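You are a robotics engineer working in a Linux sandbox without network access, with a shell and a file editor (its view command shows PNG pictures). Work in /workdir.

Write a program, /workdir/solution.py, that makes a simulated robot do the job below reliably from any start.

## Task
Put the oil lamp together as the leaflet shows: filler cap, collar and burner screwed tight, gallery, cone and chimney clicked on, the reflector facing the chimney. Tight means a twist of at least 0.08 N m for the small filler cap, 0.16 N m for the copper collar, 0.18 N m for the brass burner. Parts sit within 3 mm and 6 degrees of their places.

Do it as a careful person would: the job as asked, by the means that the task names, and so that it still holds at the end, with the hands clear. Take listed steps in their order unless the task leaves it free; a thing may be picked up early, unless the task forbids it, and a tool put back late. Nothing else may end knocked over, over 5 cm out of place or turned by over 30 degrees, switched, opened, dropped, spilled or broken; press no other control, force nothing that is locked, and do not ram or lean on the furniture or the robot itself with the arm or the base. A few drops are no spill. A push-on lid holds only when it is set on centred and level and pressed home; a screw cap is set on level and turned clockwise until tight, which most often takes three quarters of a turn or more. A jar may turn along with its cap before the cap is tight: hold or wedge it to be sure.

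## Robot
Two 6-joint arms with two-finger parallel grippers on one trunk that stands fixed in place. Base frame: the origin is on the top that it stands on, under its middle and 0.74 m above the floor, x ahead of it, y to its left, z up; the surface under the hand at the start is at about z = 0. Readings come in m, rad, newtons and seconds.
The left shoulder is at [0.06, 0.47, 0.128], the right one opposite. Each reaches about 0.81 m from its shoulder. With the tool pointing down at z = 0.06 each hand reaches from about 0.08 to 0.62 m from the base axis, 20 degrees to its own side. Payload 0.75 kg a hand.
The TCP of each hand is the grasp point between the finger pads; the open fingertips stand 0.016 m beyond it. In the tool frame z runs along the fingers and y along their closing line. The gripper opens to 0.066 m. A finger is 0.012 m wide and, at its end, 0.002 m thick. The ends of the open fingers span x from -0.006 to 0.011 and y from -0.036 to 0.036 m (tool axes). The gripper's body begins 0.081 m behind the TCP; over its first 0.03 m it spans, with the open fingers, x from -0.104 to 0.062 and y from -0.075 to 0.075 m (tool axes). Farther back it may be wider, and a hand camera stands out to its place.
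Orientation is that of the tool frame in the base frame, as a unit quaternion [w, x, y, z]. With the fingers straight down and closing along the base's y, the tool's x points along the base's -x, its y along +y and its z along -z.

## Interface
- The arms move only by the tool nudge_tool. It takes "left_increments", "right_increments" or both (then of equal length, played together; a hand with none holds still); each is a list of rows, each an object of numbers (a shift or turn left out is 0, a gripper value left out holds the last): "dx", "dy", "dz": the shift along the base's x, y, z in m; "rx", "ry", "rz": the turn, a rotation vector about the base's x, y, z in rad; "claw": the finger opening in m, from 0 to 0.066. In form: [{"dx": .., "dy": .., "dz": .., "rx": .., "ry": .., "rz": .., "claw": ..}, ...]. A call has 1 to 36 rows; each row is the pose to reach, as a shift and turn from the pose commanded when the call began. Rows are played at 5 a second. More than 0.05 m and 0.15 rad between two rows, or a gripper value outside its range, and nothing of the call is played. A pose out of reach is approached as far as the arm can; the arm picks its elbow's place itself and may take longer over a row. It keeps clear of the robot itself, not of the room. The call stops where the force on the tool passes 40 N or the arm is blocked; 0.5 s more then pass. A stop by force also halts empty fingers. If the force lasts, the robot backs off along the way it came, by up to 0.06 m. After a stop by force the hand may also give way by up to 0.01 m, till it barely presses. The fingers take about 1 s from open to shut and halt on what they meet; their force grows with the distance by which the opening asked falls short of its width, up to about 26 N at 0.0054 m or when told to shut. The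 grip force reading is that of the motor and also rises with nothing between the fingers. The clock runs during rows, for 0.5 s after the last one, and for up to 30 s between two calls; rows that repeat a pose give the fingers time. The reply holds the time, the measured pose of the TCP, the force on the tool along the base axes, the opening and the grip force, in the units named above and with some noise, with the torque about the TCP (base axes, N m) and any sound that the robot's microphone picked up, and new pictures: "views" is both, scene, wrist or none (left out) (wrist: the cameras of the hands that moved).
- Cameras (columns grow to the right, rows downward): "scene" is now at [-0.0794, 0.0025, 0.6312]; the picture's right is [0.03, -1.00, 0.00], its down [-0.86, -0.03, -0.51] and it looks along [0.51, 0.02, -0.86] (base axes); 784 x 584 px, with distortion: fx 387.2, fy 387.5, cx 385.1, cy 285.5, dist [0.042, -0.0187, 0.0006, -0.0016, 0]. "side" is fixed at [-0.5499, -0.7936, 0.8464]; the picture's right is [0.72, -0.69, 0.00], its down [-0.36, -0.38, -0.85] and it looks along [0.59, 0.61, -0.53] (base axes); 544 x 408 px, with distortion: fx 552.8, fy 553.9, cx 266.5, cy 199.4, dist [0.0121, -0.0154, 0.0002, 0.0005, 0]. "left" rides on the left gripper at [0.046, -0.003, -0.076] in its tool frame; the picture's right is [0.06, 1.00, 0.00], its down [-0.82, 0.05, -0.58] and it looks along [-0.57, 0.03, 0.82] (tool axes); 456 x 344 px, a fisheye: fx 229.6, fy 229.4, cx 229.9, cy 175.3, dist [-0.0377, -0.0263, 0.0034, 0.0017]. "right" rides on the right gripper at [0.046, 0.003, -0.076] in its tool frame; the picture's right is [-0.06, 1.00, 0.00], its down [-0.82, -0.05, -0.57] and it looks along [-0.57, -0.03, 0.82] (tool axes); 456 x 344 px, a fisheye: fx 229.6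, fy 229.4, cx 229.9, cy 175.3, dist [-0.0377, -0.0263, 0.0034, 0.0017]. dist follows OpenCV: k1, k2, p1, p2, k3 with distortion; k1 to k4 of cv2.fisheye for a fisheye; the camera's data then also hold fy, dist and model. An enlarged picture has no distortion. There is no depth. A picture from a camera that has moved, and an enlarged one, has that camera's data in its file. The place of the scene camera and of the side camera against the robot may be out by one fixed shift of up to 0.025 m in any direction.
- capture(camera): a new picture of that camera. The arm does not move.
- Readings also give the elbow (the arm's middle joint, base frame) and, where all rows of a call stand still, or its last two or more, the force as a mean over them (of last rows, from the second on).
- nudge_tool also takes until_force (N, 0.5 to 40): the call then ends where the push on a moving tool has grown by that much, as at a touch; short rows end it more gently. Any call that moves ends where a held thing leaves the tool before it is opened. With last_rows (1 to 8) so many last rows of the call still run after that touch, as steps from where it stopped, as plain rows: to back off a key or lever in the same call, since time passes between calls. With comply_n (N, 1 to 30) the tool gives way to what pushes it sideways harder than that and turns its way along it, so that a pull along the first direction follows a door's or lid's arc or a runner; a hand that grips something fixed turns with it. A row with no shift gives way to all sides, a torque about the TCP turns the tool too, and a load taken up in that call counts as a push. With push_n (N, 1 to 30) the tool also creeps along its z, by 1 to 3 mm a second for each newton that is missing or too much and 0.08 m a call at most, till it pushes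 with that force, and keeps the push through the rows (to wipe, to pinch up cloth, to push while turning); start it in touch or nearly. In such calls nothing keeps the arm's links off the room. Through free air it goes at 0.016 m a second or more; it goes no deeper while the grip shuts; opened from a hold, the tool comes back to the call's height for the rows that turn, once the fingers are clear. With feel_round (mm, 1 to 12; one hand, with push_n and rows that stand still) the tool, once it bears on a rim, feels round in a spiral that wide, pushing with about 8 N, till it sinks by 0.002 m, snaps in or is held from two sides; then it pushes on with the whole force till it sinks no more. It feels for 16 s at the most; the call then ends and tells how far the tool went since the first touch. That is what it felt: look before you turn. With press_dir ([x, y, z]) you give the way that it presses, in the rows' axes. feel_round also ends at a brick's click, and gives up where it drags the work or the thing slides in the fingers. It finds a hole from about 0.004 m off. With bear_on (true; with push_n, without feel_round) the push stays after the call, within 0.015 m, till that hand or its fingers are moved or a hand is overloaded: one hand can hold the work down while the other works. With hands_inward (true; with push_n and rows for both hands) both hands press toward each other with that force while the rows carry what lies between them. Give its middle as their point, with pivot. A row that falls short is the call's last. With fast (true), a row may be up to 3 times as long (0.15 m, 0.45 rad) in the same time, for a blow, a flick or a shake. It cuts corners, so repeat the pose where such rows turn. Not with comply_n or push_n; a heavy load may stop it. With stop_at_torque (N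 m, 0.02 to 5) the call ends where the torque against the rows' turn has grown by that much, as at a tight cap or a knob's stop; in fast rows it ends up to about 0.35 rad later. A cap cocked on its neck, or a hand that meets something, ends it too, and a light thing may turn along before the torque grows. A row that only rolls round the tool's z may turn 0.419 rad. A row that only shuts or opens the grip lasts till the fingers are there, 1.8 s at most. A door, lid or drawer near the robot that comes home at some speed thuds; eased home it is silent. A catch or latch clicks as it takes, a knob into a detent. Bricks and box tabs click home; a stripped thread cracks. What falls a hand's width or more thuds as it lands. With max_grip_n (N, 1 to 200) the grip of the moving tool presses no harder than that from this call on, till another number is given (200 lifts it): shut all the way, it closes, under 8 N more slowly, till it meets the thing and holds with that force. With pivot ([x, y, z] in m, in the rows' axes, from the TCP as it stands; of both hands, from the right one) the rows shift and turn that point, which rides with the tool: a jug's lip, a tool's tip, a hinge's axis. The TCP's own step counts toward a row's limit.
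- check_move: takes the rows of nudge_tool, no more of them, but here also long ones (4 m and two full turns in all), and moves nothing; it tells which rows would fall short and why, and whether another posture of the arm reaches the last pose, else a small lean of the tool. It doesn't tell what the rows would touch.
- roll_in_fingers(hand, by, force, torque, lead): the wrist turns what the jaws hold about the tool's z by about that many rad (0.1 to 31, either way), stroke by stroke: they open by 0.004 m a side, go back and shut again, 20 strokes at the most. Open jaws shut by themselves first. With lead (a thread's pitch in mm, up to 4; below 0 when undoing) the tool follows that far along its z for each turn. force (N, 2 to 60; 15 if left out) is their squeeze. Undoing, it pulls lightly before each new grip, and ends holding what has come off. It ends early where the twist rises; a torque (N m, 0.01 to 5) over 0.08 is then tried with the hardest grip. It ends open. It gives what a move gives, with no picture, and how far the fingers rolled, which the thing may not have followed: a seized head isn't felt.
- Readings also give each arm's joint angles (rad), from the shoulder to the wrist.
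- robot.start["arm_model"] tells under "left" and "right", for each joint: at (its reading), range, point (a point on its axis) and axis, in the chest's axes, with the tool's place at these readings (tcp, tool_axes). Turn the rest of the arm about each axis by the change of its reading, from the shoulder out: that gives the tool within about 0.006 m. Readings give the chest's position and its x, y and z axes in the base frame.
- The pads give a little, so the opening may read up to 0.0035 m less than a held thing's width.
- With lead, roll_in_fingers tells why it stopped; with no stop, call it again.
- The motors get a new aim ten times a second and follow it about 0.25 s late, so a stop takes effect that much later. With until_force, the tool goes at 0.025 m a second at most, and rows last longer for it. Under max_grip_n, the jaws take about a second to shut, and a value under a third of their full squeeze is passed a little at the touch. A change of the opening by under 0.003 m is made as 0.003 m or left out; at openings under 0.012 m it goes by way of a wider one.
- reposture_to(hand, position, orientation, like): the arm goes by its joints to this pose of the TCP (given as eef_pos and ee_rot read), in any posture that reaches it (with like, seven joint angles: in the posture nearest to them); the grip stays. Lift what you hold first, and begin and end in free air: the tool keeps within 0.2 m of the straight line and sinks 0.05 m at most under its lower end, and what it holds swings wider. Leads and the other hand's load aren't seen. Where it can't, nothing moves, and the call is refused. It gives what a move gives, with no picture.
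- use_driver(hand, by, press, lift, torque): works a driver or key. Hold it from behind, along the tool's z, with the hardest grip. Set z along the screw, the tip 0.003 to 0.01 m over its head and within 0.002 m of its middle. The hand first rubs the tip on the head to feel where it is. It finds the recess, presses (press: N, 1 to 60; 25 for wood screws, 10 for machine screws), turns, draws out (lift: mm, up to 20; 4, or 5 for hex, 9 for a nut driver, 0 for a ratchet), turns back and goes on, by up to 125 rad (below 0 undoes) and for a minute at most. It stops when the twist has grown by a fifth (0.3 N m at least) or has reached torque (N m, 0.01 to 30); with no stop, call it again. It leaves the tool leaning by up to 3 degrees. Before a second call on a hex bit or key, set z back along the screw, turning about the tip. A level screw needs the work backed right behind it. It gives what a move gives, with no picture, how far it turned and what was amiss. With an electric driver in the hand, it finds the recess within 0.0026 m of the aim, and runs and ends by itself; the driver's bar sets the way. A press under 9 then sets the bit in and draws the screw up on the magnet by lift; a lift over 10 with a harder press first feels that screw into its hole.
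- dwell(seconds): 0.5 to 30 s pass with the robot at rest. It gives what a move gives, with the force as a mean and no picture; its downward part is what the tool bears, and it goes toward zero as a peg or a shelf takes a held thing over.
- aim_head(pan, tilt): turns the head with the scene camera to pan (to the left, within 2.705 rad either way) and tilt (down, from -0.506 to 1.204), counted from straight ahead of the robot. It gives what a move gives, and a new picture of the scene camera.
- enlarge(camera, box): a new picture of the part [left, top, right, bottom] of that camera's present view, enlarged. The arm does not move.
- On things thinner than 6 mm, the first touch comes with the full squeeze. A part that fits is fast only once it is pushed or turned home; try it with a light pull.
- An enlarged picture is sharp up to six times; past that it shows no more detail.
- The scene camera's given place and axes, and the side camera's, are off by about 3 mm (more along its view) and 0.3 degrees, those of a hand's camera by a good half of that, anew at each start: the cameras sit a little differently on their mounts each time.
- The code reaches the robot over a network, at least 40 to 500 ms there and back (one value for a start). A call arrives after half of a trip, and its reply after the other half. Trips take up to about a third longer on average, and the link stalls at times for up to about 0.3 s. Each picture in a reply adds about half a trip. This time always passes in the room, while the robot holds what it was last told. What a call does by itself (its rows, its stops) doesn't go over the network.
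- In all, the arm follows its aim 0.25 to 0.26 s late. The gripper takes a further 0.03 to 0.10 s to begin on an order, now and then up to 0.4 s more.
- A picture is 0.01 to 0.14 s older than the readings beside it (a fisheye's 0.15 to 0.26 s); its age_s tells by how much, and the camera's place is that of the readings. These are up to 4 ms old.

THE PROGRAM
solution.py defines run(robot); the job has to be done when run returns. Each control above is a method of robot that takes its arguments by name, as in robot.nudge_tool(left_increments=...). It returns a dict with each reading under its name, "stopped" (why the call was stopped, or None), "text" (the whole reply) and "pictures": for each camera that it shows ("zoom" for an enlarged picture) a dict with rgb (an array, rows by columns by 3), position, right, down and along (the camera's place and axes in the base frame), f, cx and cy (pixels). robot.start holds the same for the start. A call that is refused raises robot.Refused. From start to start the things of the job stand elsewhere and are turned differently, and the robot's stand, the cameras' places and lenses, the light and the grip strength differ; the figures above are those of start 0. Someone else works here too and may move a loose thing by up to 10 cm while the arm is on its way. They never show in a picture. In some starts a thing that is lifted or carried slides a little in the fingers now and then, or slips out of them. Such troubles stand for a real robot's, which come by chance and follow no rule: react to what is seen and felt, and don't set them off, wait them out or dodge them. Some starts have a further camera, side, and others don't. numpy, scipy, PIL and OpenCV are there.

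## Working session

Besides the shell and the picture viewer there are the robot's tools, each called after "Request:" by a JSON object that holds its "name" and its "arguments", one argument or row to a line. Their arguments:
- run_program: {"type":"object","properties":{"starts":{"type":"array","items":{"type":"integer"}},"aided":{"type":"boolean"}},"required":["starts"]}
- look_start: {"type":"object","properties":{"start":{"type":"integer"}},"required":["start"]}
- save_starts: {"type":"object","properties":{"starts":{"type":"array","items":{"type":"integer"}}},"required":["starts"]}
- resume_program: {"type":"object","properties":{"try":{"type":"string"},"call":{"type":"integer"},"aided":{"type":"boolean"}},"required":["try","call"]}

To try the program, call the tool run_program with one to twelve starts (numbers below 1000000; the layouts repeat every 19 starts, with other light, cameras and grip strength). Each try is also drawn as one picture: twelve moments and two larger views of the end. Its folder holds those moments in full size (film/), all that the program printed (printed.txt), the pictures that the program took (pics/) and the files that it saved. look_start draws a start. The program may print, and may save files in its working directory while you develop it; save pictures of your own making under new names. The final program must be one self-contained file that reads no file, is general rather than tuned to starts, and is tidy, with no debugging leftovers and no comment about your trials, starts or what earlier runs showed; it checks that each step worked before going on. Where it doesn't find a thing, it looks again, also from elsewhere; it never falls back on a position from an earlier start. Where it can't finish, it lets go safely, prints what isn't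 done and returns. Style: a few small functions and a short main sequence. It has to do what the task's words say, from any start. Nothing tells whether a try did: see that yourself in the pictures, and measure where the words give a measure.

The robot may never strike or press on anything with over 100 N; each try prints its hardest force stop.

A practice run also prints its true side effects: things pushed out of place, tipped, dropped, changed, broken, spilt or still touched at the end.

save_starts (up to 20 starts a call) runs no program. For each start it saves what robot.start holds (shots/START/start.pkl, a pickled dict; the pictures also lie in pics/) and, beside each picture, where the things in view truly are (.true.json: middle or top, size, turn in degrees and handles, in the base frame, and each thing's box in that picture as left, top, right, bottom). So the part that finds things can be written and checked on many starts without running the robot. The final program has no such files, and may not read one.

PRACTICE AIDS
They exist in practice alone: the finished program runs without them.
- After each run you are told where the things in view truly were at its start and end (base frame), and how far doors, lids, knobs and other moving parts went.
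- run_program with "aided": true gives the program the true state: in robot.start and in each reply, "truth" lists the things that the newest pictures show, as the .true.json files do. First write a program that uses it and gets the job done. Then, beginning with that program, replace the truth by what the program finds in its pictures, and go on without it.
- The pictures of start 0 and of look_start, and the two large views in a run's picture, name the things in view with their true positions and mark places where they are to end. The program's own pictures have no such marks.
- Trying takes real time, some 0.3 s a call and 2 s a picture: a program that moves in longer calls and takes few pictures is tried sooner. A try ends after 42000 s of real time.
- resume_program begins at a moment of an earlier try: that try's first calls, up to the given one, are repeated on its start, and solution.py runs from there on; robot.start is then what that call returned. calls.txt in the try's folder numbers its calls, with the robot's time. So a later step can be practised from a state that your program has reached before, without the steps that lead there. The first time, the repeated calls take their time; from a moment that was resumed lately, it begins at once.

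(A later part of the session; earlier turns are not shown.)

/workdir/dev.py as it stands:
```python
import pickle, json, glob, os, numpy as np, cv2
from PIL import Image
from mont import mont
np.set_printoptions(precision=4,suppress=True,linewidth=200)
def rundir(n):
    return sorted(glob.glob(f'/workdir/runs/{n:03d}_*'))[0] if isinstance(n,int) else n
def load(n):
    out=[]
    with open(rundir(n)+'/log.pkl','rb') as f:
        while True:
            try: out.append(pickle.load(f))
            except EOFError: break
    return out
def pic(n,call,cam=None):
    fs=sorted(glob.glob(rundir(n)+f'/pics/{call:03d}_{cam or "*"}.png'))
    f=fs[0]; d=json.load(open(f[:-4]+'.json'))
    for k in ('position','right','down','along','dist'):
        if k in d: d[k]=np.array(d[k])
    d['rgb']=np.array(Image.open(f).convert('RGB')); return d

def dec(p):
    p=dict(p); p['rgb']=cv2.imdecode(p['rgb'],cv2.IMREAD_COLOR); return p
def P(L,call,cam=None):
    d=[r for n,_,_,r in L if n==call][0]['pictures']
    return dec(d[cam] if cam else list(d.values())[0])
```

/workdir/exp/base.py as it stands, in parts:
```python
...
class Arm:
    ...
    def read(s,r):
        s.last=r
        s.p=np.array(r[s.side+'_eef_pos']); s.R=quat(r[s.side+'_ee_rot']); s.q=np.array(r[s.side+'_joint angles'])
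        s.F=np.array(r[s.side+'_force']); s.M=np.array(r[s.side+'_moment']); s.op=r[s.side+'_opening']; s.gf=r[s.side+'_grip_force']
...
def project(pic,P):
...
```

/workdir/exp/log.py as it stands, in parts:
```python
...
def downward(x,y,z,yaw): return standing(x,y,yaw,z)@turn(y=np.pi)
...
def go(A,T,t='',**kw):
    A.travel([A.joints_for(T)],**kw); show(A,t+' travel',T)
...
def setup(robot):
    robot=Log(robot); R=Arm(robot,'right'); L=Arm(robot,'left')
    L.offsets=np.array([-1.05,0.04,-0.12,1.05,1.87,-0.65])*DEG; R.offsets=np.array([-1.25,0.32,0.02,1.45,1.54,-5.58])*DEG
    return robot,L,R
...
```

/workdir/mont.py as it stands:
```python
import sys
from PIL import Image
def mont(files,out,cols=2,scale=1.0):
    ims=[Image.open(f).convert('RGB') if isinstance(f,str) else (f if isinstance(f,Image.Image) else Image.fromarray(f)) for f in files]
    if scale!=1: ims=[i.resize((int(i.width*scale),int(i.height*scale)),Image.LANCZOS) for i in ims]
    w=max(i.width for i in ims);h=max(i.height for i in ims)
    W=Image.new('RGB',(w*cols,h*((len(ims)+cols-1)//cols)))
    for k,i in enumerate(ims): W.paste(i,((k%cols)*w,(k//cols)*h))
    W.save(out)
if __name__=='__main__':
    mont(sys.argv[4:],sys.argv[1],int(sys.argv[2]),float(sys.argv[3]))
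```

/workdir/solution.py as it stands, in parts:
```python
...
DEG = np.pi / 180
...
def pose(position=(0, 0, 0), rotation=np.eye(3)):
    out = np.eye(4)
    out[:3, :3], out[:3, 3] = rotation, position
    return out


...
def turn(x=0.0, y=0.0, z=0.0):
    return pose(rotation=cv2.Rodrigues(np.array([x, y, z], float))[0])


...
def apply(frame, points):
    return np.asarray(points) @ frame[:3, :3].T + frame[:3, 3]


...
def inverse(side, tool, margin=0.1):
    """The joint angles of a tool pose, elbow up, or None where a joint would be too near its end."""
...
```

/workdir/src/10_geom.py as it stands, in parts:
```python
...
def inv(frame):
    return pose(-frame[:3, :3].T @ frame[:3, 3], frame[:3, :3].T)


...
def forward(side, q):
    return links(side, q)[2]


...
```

```bash
cd /workdir; python - <<'E'
from dev import *
ims=[]
for s,k in ((0,11),(4,11),(7,12),(14,12),(0,10),(7,10)):
    L=load(f'/workdir/runs/006_start{s}'); ims.append(P(L,k)['rgb'])
mont(ims,'v/a.png',3,.6)
E
ls runs/005_start1/pics | grep png | tr '\n' ' '
```

```text
000_left.png 000_right.png 000_scene.png 000_side.png 001_zoom.png 002_zoom.png 003_zoom.png 004_zoom.png 005_zoom.png 006_zoom.png 007_zoom.png 008_zoom.png 009_zoom.png 011_zoom.png 015_right.png 016_zoom.png 020_right.png 021_zoom.png 025_right.png 026_zoom.png 030_right.png 031_zoom.png 035_right.png 036_zoom.png 040_right.png 041_zoom.png 045_right.png 046_zoom.png 050_right.png 051_zoom.png 055_right.png 057_zoom.png 063_left.png 065_zoom.png 068_left.png 070_zoom.png 074_left.png 075_zoom.png 079_left.png 080_zoom.png 084_left.png 085_zoom.png 
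```

View /workdir/v/a.png

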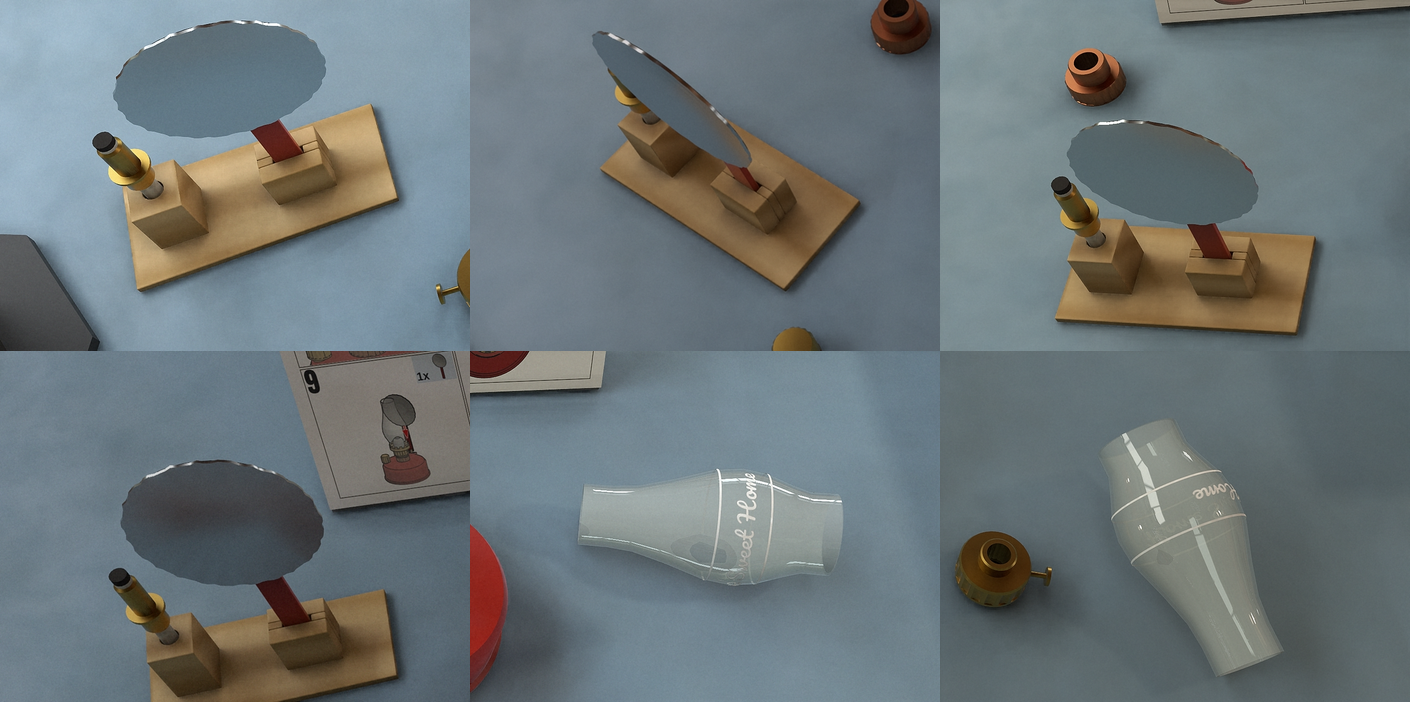

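```bash
cd /workdir; cat >> exp/log.py <<'E'
def aim(target,az,tilt,roll,d,off=10):
    Rm=(turn(z=az*DEG)@turn(y=np.pi-tilt*DEG)@turn(z=roll*DEG))[:3,:3]
    return pose(np.array(target)-Rm@np.array([.046-d*np.sin(off*DEG),0,-.076+d*np.cos(off*DEG)]),Rm)
def proj(pic,P):
    d=np.atleast_2d(P)-pic['position']
    x,y,z=d@pic['right'],d@pic['down'],d@pic['along']; k=pic.get('dist')
    if pic.get('model')=='fisheye':
        r=np.hypot(x,y)+1e-12; t=np.arctan2(r,z); td=t*(1+k[0]*t**2+k[1]*t**4); u,v=x/r*td,y/r*td
    else: u,v=x/z,y/z
    return np.stack([pic['cx']+pic['f']*u,pic['cy']+pic['f']*v],-1)
def zoomat(robot,cam,P,half):
    pic=robot.capture(camera=cam)['pictures'][cam]; c=proj(pic,P)[0]; h,w=pic['rgb'].shape[:2]
    hy=half*(h/w if cam=='scene' else 1); x=np.clip(c[0],half,w-half); y=np.clip(c[1],hy,h-hy)
    return robot.enlarge(camera=cam,box=[int(round(v)) for v in (x-half,y-hy,x+half,y+hy)])['pictures']['zoom']
E
cat > exp/e9.py <<'E'
def run(robot):
    robot,L,R=setup(robot)
    go(R,downward(.26,-.5,.28,0))
    for roll in (0,90):
        T=pose((.2,-.05,.33),(turn(z=-np.pi/2)@turn(y=np.pi-80*DEG)@turn(z=(roll-31)*DEG))[:3,:3])
        go(L,T); zoomat(robot,'scene',apply(T,[0,0,-.12]),190)
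    go(L,downward(.2,.3,.33,-.9))
    W=[.281,.294,.06]; F=[.274,.22,.11]
    for tg,az,tilt,roll,d,half in ((W,-20,55,0,.19,85),(W,-60,45,0,.22,80),(F,-25,60,0,.27,110),(F,-70,45,0,.3,100),(F,-110,40,0,.3,100),(F,-150,35,0,.3,100)):
        T=aim(tg,az,tilt,roll,d)
        if inverse(1,T) is None: print('no',az); continue
        go(L,T); zoomat(robot,'left',tg,half)
    go(L,downward(.26,.5,.28,0))
    C=[.408,-.323,.035]
    for az,tilt,roll,d in ((20,0,0,.25),(0,50,0,.25),(70,35,0,.25),(-30,35,0,.25)):
        T=aim(C,az,tilt,roll,d)
        if inverse(-1,T) is None: print('no',az); continue
        go(R,T); zoomat(robot,'right',C,100)
E
cat src/*.py exp/log.py exp/e9.py > solution.py
```

```text
(no output)
```

Request:
{"name": "run_program", "arguments": {
  "starts": [11]
}}

```text
start 11: the program crashed; ended at 30 s after 12 calls; force stops 0; side effects: none; picture: runs/018_start11/film.png
truly, at the start (base frame, m): lamp fount middle [0.26, -0.036, 0.033], turned -40.0 degrees; lamp wick middle [0.281, 0.294, 0.056], turned -90.0 degrees; tin reflector middle [0.274, 0.22, 0.097], turned -90.0 degrees; small filler cap middle [0.129, 0.054, 0.01], turned -78.0 degrees; copper collar middle [0.181, 0.237, 0.013], turned 47.0 degrees; brass burner middle [0.249, -0.224, 0.017], turned 128.0 degrees; pronged gallery middle [0.126, -0.332, 0.007], turned -157.0 degrees; flame cone middle [0.113, -0.089, 0.016], turned 127.0 degrees; glass chimney middle [0.408, -0.323, 0.031], turned -92.0 degrees; leaflet middle [0.565, 0.062, 0.133], turned -71.0 degrees; wick holder middle [0.281, 0.248, 0.023], turned -90.0 degrees
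truly, at the end (base frame, m): lamp fount middle [0.26, -0.036, 0.033], turned -40.0 degrees; lamp wick middle [0.281, 0.294, 0.056], turned -90.0 degrees; tin reflector middle [0.274, 0.22, 0.097], turned -90.0 degrees; small filler cap middle [0.129, 0.054, 0.01], turned -78.0 degrees; copper collar middle [0.181, 0.237, 0.013], turned 47.0 degrees; brass burner middle [0.249, -0.224, 0.017], turned 128.0 degrees; pronged gallery middle [0.126, -0.332, 0.007], turned -157.0 degrees; flame cone middle [0.113, -0.089, 0.016], turned 127.0 degrees; glass chimney middle [0.408, -0.323, 0.031], turned -92.0 degrees; wick holder middle [0.281, 0.248, 0.023], turned -90.0 degrees
#1  travel p [ 262.03 -497.95  276.69] [ 2.03  2.05 -3.31 -0.51  0.4   0.14] F [3.3 0.2 1.8] M [0.06, 0.14, 0.01] op 0.0661 0.1 
#2  travel p [202.4  -52.8  322.32] [ 2.4  -2.8  -7.68  0.42  0.32  0.58] F [ 2.7 -5.1  0. ] M [0.03, -0.04, -0.14] op 0.0661 0.1 
#5  travel p [203.81 -52.86 324.88] [ 3.81 -2.86 -5.12 -0.86 -0.3   1.07] F [ 1.6 -4.1  0.3] M [0.02, -0.01, 0.01] op 0.0661 0.0 
#8  travel p [200.23 296.98 319.6 ] [  0.23  -3.02 -10.4    1.19   0.4   -0.02] F [-0.8 -0.7 -2.7] M [-0.09, -0.01, -0.07] op 0.0661 0.1 
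#9  travel p [203.67 320.49 129.43] [ 1.19 -2.09 -4.96  0.47  0.53  0.74] F [-0.5 -2.2  0.1] M [0.02, -0.01, 0.11] op 0.0661 0.1 
Traceback (most recent call last):
  File "solution.py", line 327, in run
    go(L,T); zoomat(robot,'left',tg,half)
    ~~^^^^^
  File "solution.py", line 278, in go
    A.travel([A.joints_for(T)],**kw); show(A,t+' travel',T)
    ~~~~~~~~^^^^^^^^^^^^^^^^^^^^^^^^
  File "solution.py", line 242, in travel
    raise Trouble(f"the {self.name} hand was stopped: {self.reply['stopped']}")
<run_path>.Trouble: the left hand was stopped: None
```

```bash
cd /workdir; cat > t3.py <<'E'
from dev import *
exec(open('src/10_geom.py').read())
from exp.base import project
L=load(18)
print([ (k,v) for k,v in L[-1][3].items() if 'reach' in k or 'angles' in k]); print(L[-2][3].get('left_joint angles'),L[-3][3].get('left_joint angles'))
off=np.array([-1.05,0.04,-0.12,1.05,1.87,-0.65])*DEG
ims=[]
for c,z,ax in ((3,4,1),(6,7,0)):
    r=L[c][3]; T=forward(1,np.array(r['left_joint angles'])[[0,1,3,4,5,6]]+off); p=P(L,z)
    tr={t['name']:t for t in r.get('truth',[])}
    im=p['rgb'].copy()
    # rectify onto the tool's plane
    a=np.arange(-.13,.13,.0005); zz=np.arange(-.30,.03,.0005)
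    G=np.zeros((len(a),len(zz),3)); G[...,ax]=a[:,None]; G[...,2]=zz[None]
    uv=project(p,apply(T,G.reshape(-1,3))).reshape(len(a),len(zz),2).astype(np.float32)
    im=cv2.remap(im,uv,None,cv2.INTER_LINEAR); im=(255*(im/255.)**.55).astype(np.uint8)
    for k in range(-120,130,20):
        y=int((k/1000+.13)/.0005); cv2.line(im,(0,y),(700,y),(255,255,0) if k else (255,0,0),1); cv2.putText(im,str(k),(0,y-2),0,.4,(255,0,0))
    for k in range(-300,30,20):
        x=int((k/1000+.30)/.0005); cv2.line(im,(x,0),(x,520),(255,255,0) if k else (255,0,0),1); cv2.putText(im,str(k),(x,12),0,.35,(255,0,0))
    ims.append(im); print(inv(T)[:3,:3]@(p['position']-T[:3,3]))
mont(ims,'v/a.png',2,1)
mont([P(L,11)['rgb']],'v/b.png',1,1.3)
E
python t3.py
```

```text
[('left_joint angles', [0.869, -0.798, 0.0, 2.758, -0.271, 1.117, 0.403]), ('left hand out of reach, approached as far as the arm can', "row 10 (row 10: the arm would meet the robot's body; short by 0.007 m and 0.087 rad)"), ('right_joint angles', [-0.106, -0.499, 0.0, 1.876, -0.035, 1.737, -0.035])]
None NoneTraceback (most recent call last):
  File "/workdir/t3.py", line 9, in <module>
    r=L[c][3]; T=forward(1,np.array(r['left_joint angles'])[[0,1,3,4,5,6]]+off); p=P(L,z)
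                                    ~^^^^^^^^^^^^^^^^^^^^^
KeyError: 'left_joint angles'
```

View /workdir/v/a.png

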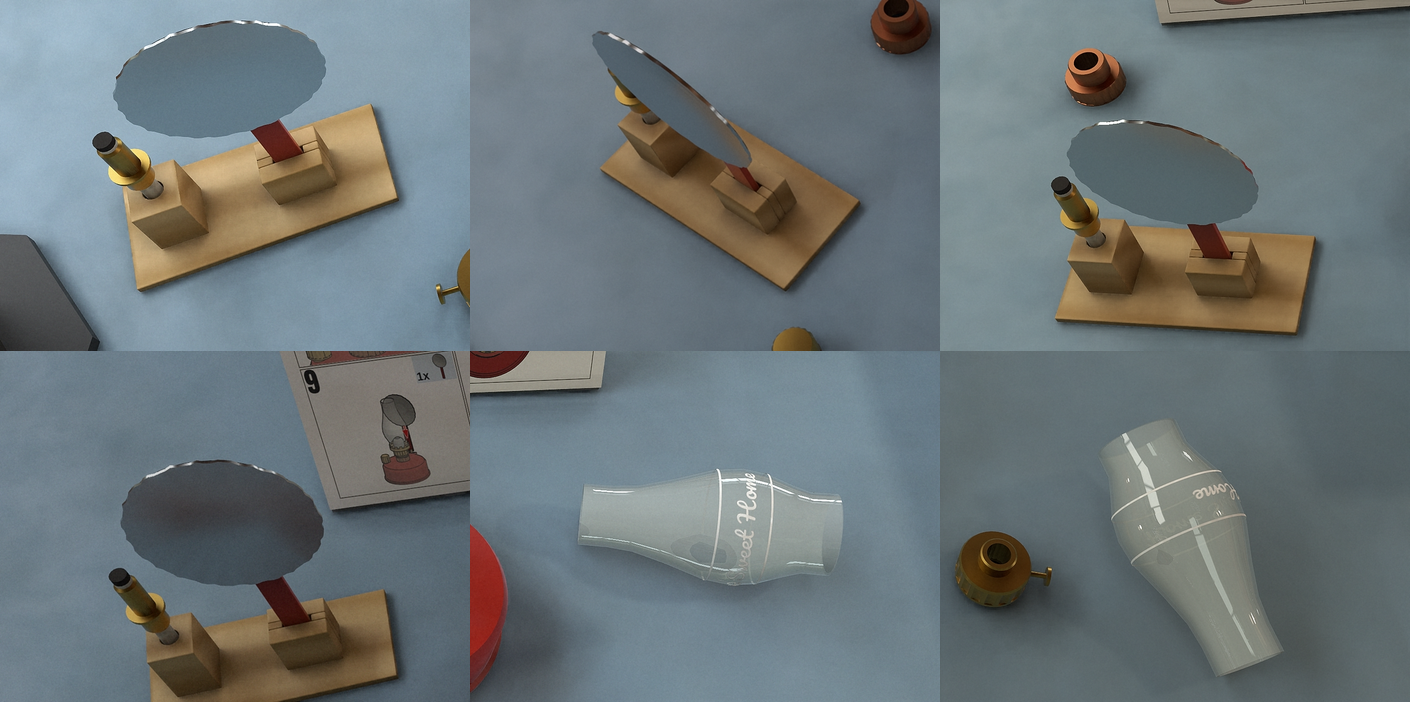

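View /workdir/v/b.png

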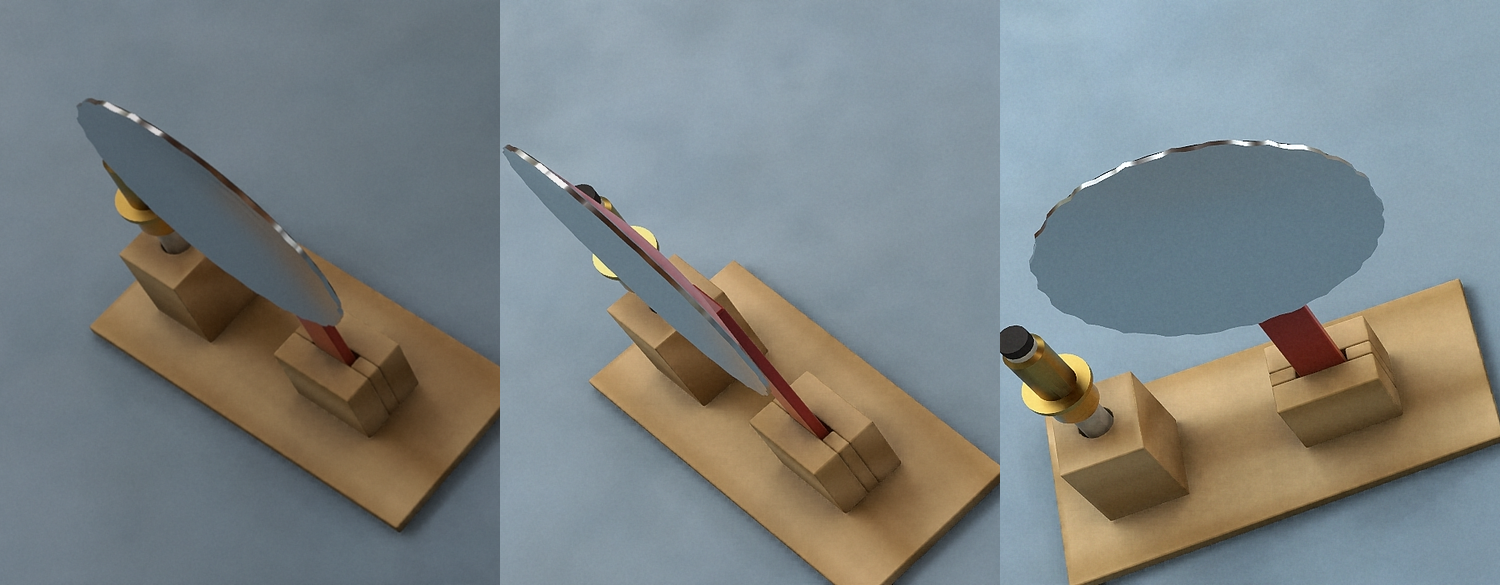

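```bash
cd /workdir; sed -i 's/((3,4,1),(6,7,0))/((2,4,1),(5,7,0))/' t3.py; python t3.py && python -c "
from mont import mont; import numpy as np; from PIL import Image
a=Image.open('v/a.png'); b=Image.open('v/b.png'); print(a.size,b.size)"
```

```text
[('left_joint angles', [0.869, -0.798, 0.0, 2.758, -0.271, 1.117, 0.403]), ('left hand out of reach, approached as far as the arm can', "row 10 (row 10: the arm would meet the robot's body; short by 0.007 m and 0.087 rad)"), ('right_joint angles', [-0.106, -0.499, 0.0, 1.876, -0.035, 1.737, -0.035])]
None None
[-0.1075 -0.3937 -0.1013]
[-0.3929  0.1099 -0.0969]
(1320, 520) (592, 592)
```

View /workdir/v/a.png

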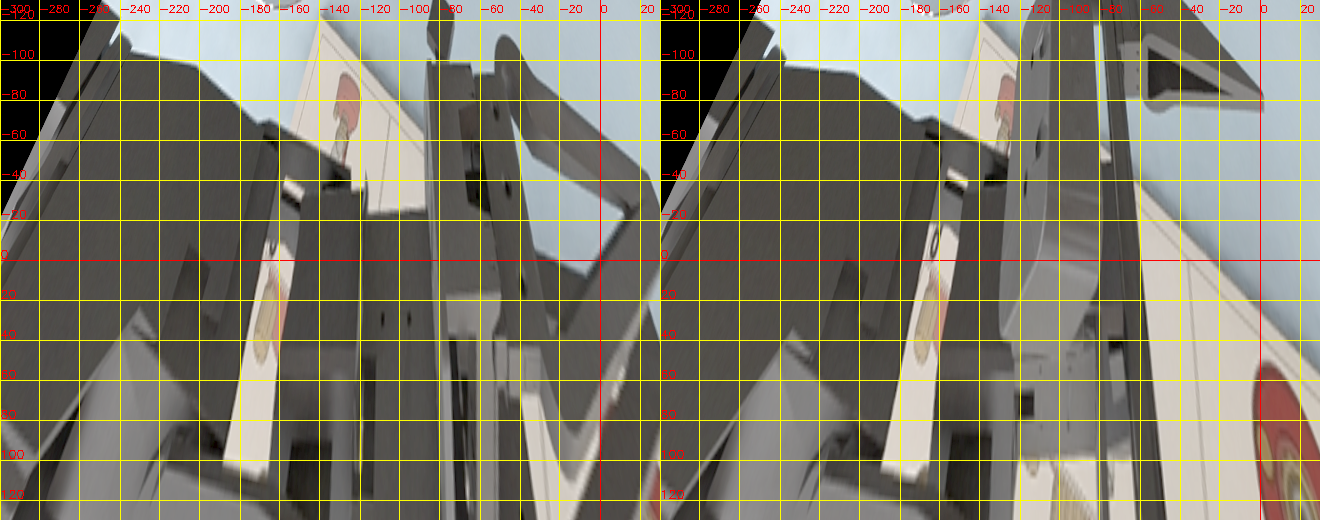

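View /workdir/v/b.png

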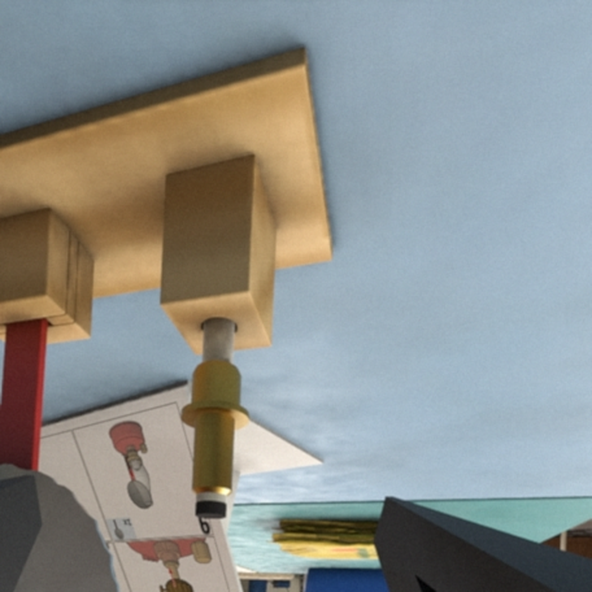

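```bash
cd /workdir; sed -i 's/((2,4,1),(5,7,0))/((2,4,0),(5,7,1))/' t3.py; python t3.py >/dev/null
sed -i 's/    for roll in (0,90):/    for roll in ():/; s/for tg,az,tilt,roll,d,half in .*/for tg,az,tilt,roll,d,half in ((W,-20,45,0,.17,95),(F,-25,50,0,.25,125),(F,-55,20,0,.26,110),(F,-95,15,0,.27,100),(F,-130,25,0,.29,100)):/' exp/e9.py; cat src/*.py exp/log.py exp/e9.py > solution.py
```

```text
(no output)
```

View /workdir/v/a.png

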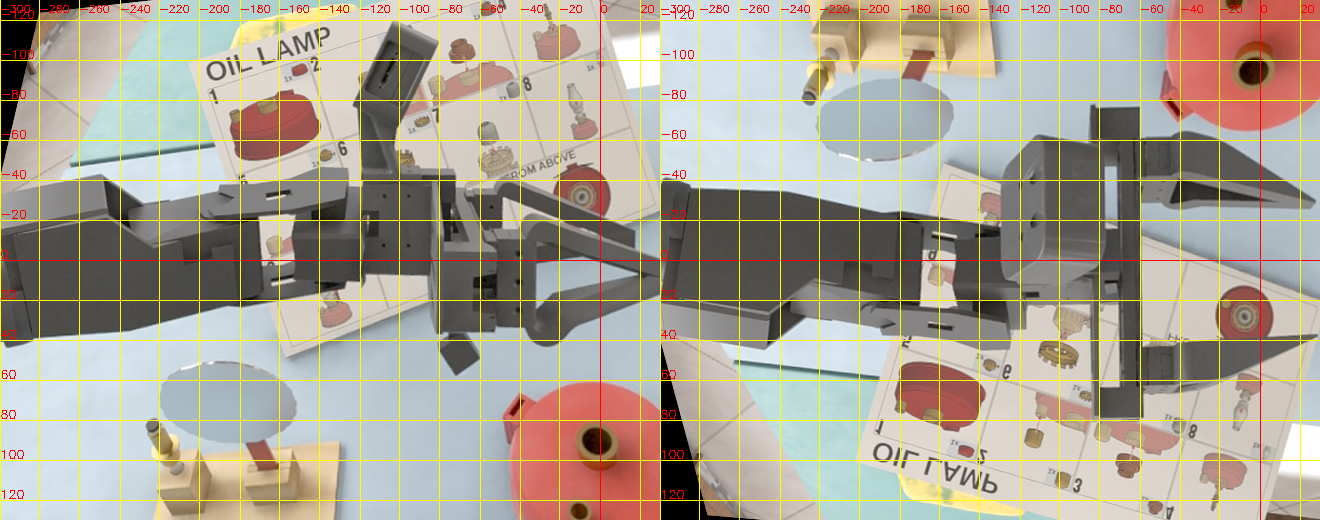

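Request:
{"name": "run_program", "arguments": {
  "starts": [11]
}}

```text
start 11: the program ran to its end; ended at 47 s after 30 calls; force stops 0; side effects: none; picture: runs/019_start11/film.png
truly, at the start (base frame, m): lamp fount middle [0.26, -0.036, 0.033], turned -40.0 degrees; lamp wick middle [0.281, 0.294, 0.056], turned -90.0 degrees; tin reflector middle [0.274, 0.22, 0.097], turned -90.0 degrees; small filler cap middle [0.129, 0.054, 0.01], turned -78.0 degrees; copper collar middle [0.181, 0.237, 0.013], turned 47.0 degrees; brass burner middle [0.249, -0.224, 0.017], turned 128.0 degrees; pronged gallery middle [0.126, -0.332, 0.007], turned -157.0 degrees; flame cone middle [0.113, -0.089, 0.016], turned 127.0 degrees; glass chimney middle [0.408, -0.323, 0.031], turned -92.0 degrees; leaflet middle [0.565, 0.062, 0.133], turned -71.0 degrees; wick holder middle [0.281, 0.248, 0.023], turned -90.0 degrees
truly, at the end (base frame, m): lamp fount middle [0.26, -0.036, 0.033], turned -40.0 degrees; lamp wick middle [0.281, 0.294, 0.056], turned -90.0 degrees; tin reflector middle [0.274, 0.22, 0.097], turned -90.0 degrees; small filler cap middle [0.129, 0.054, 0.01], turned -78.0 degrees; copper collar middle [0.181, 0.237, 0.013], turned 47.0 degrees; brass burner middle [0.249, -0.224, 0.017], turned 128.0 degrees; pronged gallery middle [0.126, -0.332, 0.007], turned -157.0 degrees; flame cone middle [0.113, -0.089, 0.016], turned 127.0 degrees; glass chimney middle [0.408, -0.323, 0.031], turned -92.0 degrees; wick holder middle [0.281, 0.248, 0.023], turned -90.0 degrees; leaflet middle [0.565, 0.062, 0.133], turned -71.0 degrees
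#1  travel p [ 261.92 -498.43  277.08] [ 1.92  1.57 -2.92 -0.42  0.24  0.1 ] F [2.8 0.2 1.1] M [0.02, 0.03, 0.01] op 0.0661 0.1 
#2  travel p [204.29 297.64 325.78] [ 4.29 -2.36 -4.22  0.74 -0.32  0.29] F [ 2.1 -2.7  2.5] M [0.09, 0.07, -0.03] op 0.0661 0.1 
#3  travel p [234.69 310.34 130.07] [ 3.49 -1.78 -6.22  0.71  0.43  0.95] F [ 0.6 -2.1  1. ] M [0.07, 0.06, 0.1] op 0.0661 0.0 
#6  travel p [161.52 273.29 213.03] [ 4.18 -1.11 -8.36  1.17  0.26  0.38] F [ 0.5 -0.5 -1.7] M [-0.05, 0.05, -0.07] op 0.0661 0.0 
#9  travel p [239.94 267.72 273.67] [ 0.8  -2.07 -5.81  0.77 -0.44  0.28] F [-2.1  2.1 -3.1] M [-0.05, -0.09, 0.01] op 0.0661 0.0 
#12  travel p [278.05 268.58 286.85] [-0.31 -1.23 -6.35  0.31 -1.    0.43] F [-1.7  1.4 -1.9] M [-0.07, -0.07, -0.02] op 0.0661 0.1 
#15  travel p [330.41 290.77 294.14] [-3.06 -0.11 -3.97 -0.07 -1.49  0.53] F [-3.7  0.8 -3.2] M [0.02, -0.08, 0.05] op 0.0661 0.0 
#18  travel p [261.93 498.92 274.35] [ 1.93 -1.08 -5.65  0.64  0.55 -0.34] F [2.6 1.  2.5] M [-0.01, 0.13, -0.02] op 0.0661 0.0 
#19  travel p [ 409.27 -321.21  205.76] [-1.17  0.91  0.56 -0.37 -0.22 -0.09] F [-3.4 -1.6 -0.6] M [-0.11, 0.1, -0.04] op 0.0661 0.1 
#22  travel p [ 281.01 -321.    144.19] [ 1.73  2.   -2.19 -0.21  0.58 -0.83] F [0.9 2.5 0.6] M [-0.07, 0.01, -0.1] op 0.0661 0.1 
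#25  travel p [ 375.09 -411.9   172.52] [-0.25  0.84 -3.38 -0.97 -0.78 -0.46] F [-2.7  0.8 -1.6] M [-0.1, -0.05, -0.06] op 0.0661 0.1 
#28  travel p [ 325.28 -276.3   173.54] [-0.01 -1.05 -2.36  0.49  0.36 -0.21] F [-1.2 -2.9 -0.8] M [0.12, 0.02, 0.09] op 0.0661 0.0
```

```bash
cd /workdir; python - <<'E'
from dev import *
L=load(19)
mont([P(L,k)['rgb'][::-1,::-1] for k in (5,8,11,14,17,21,24,27,30)],'v/a.png',3,.95)
E
```

```text
(no output)
```

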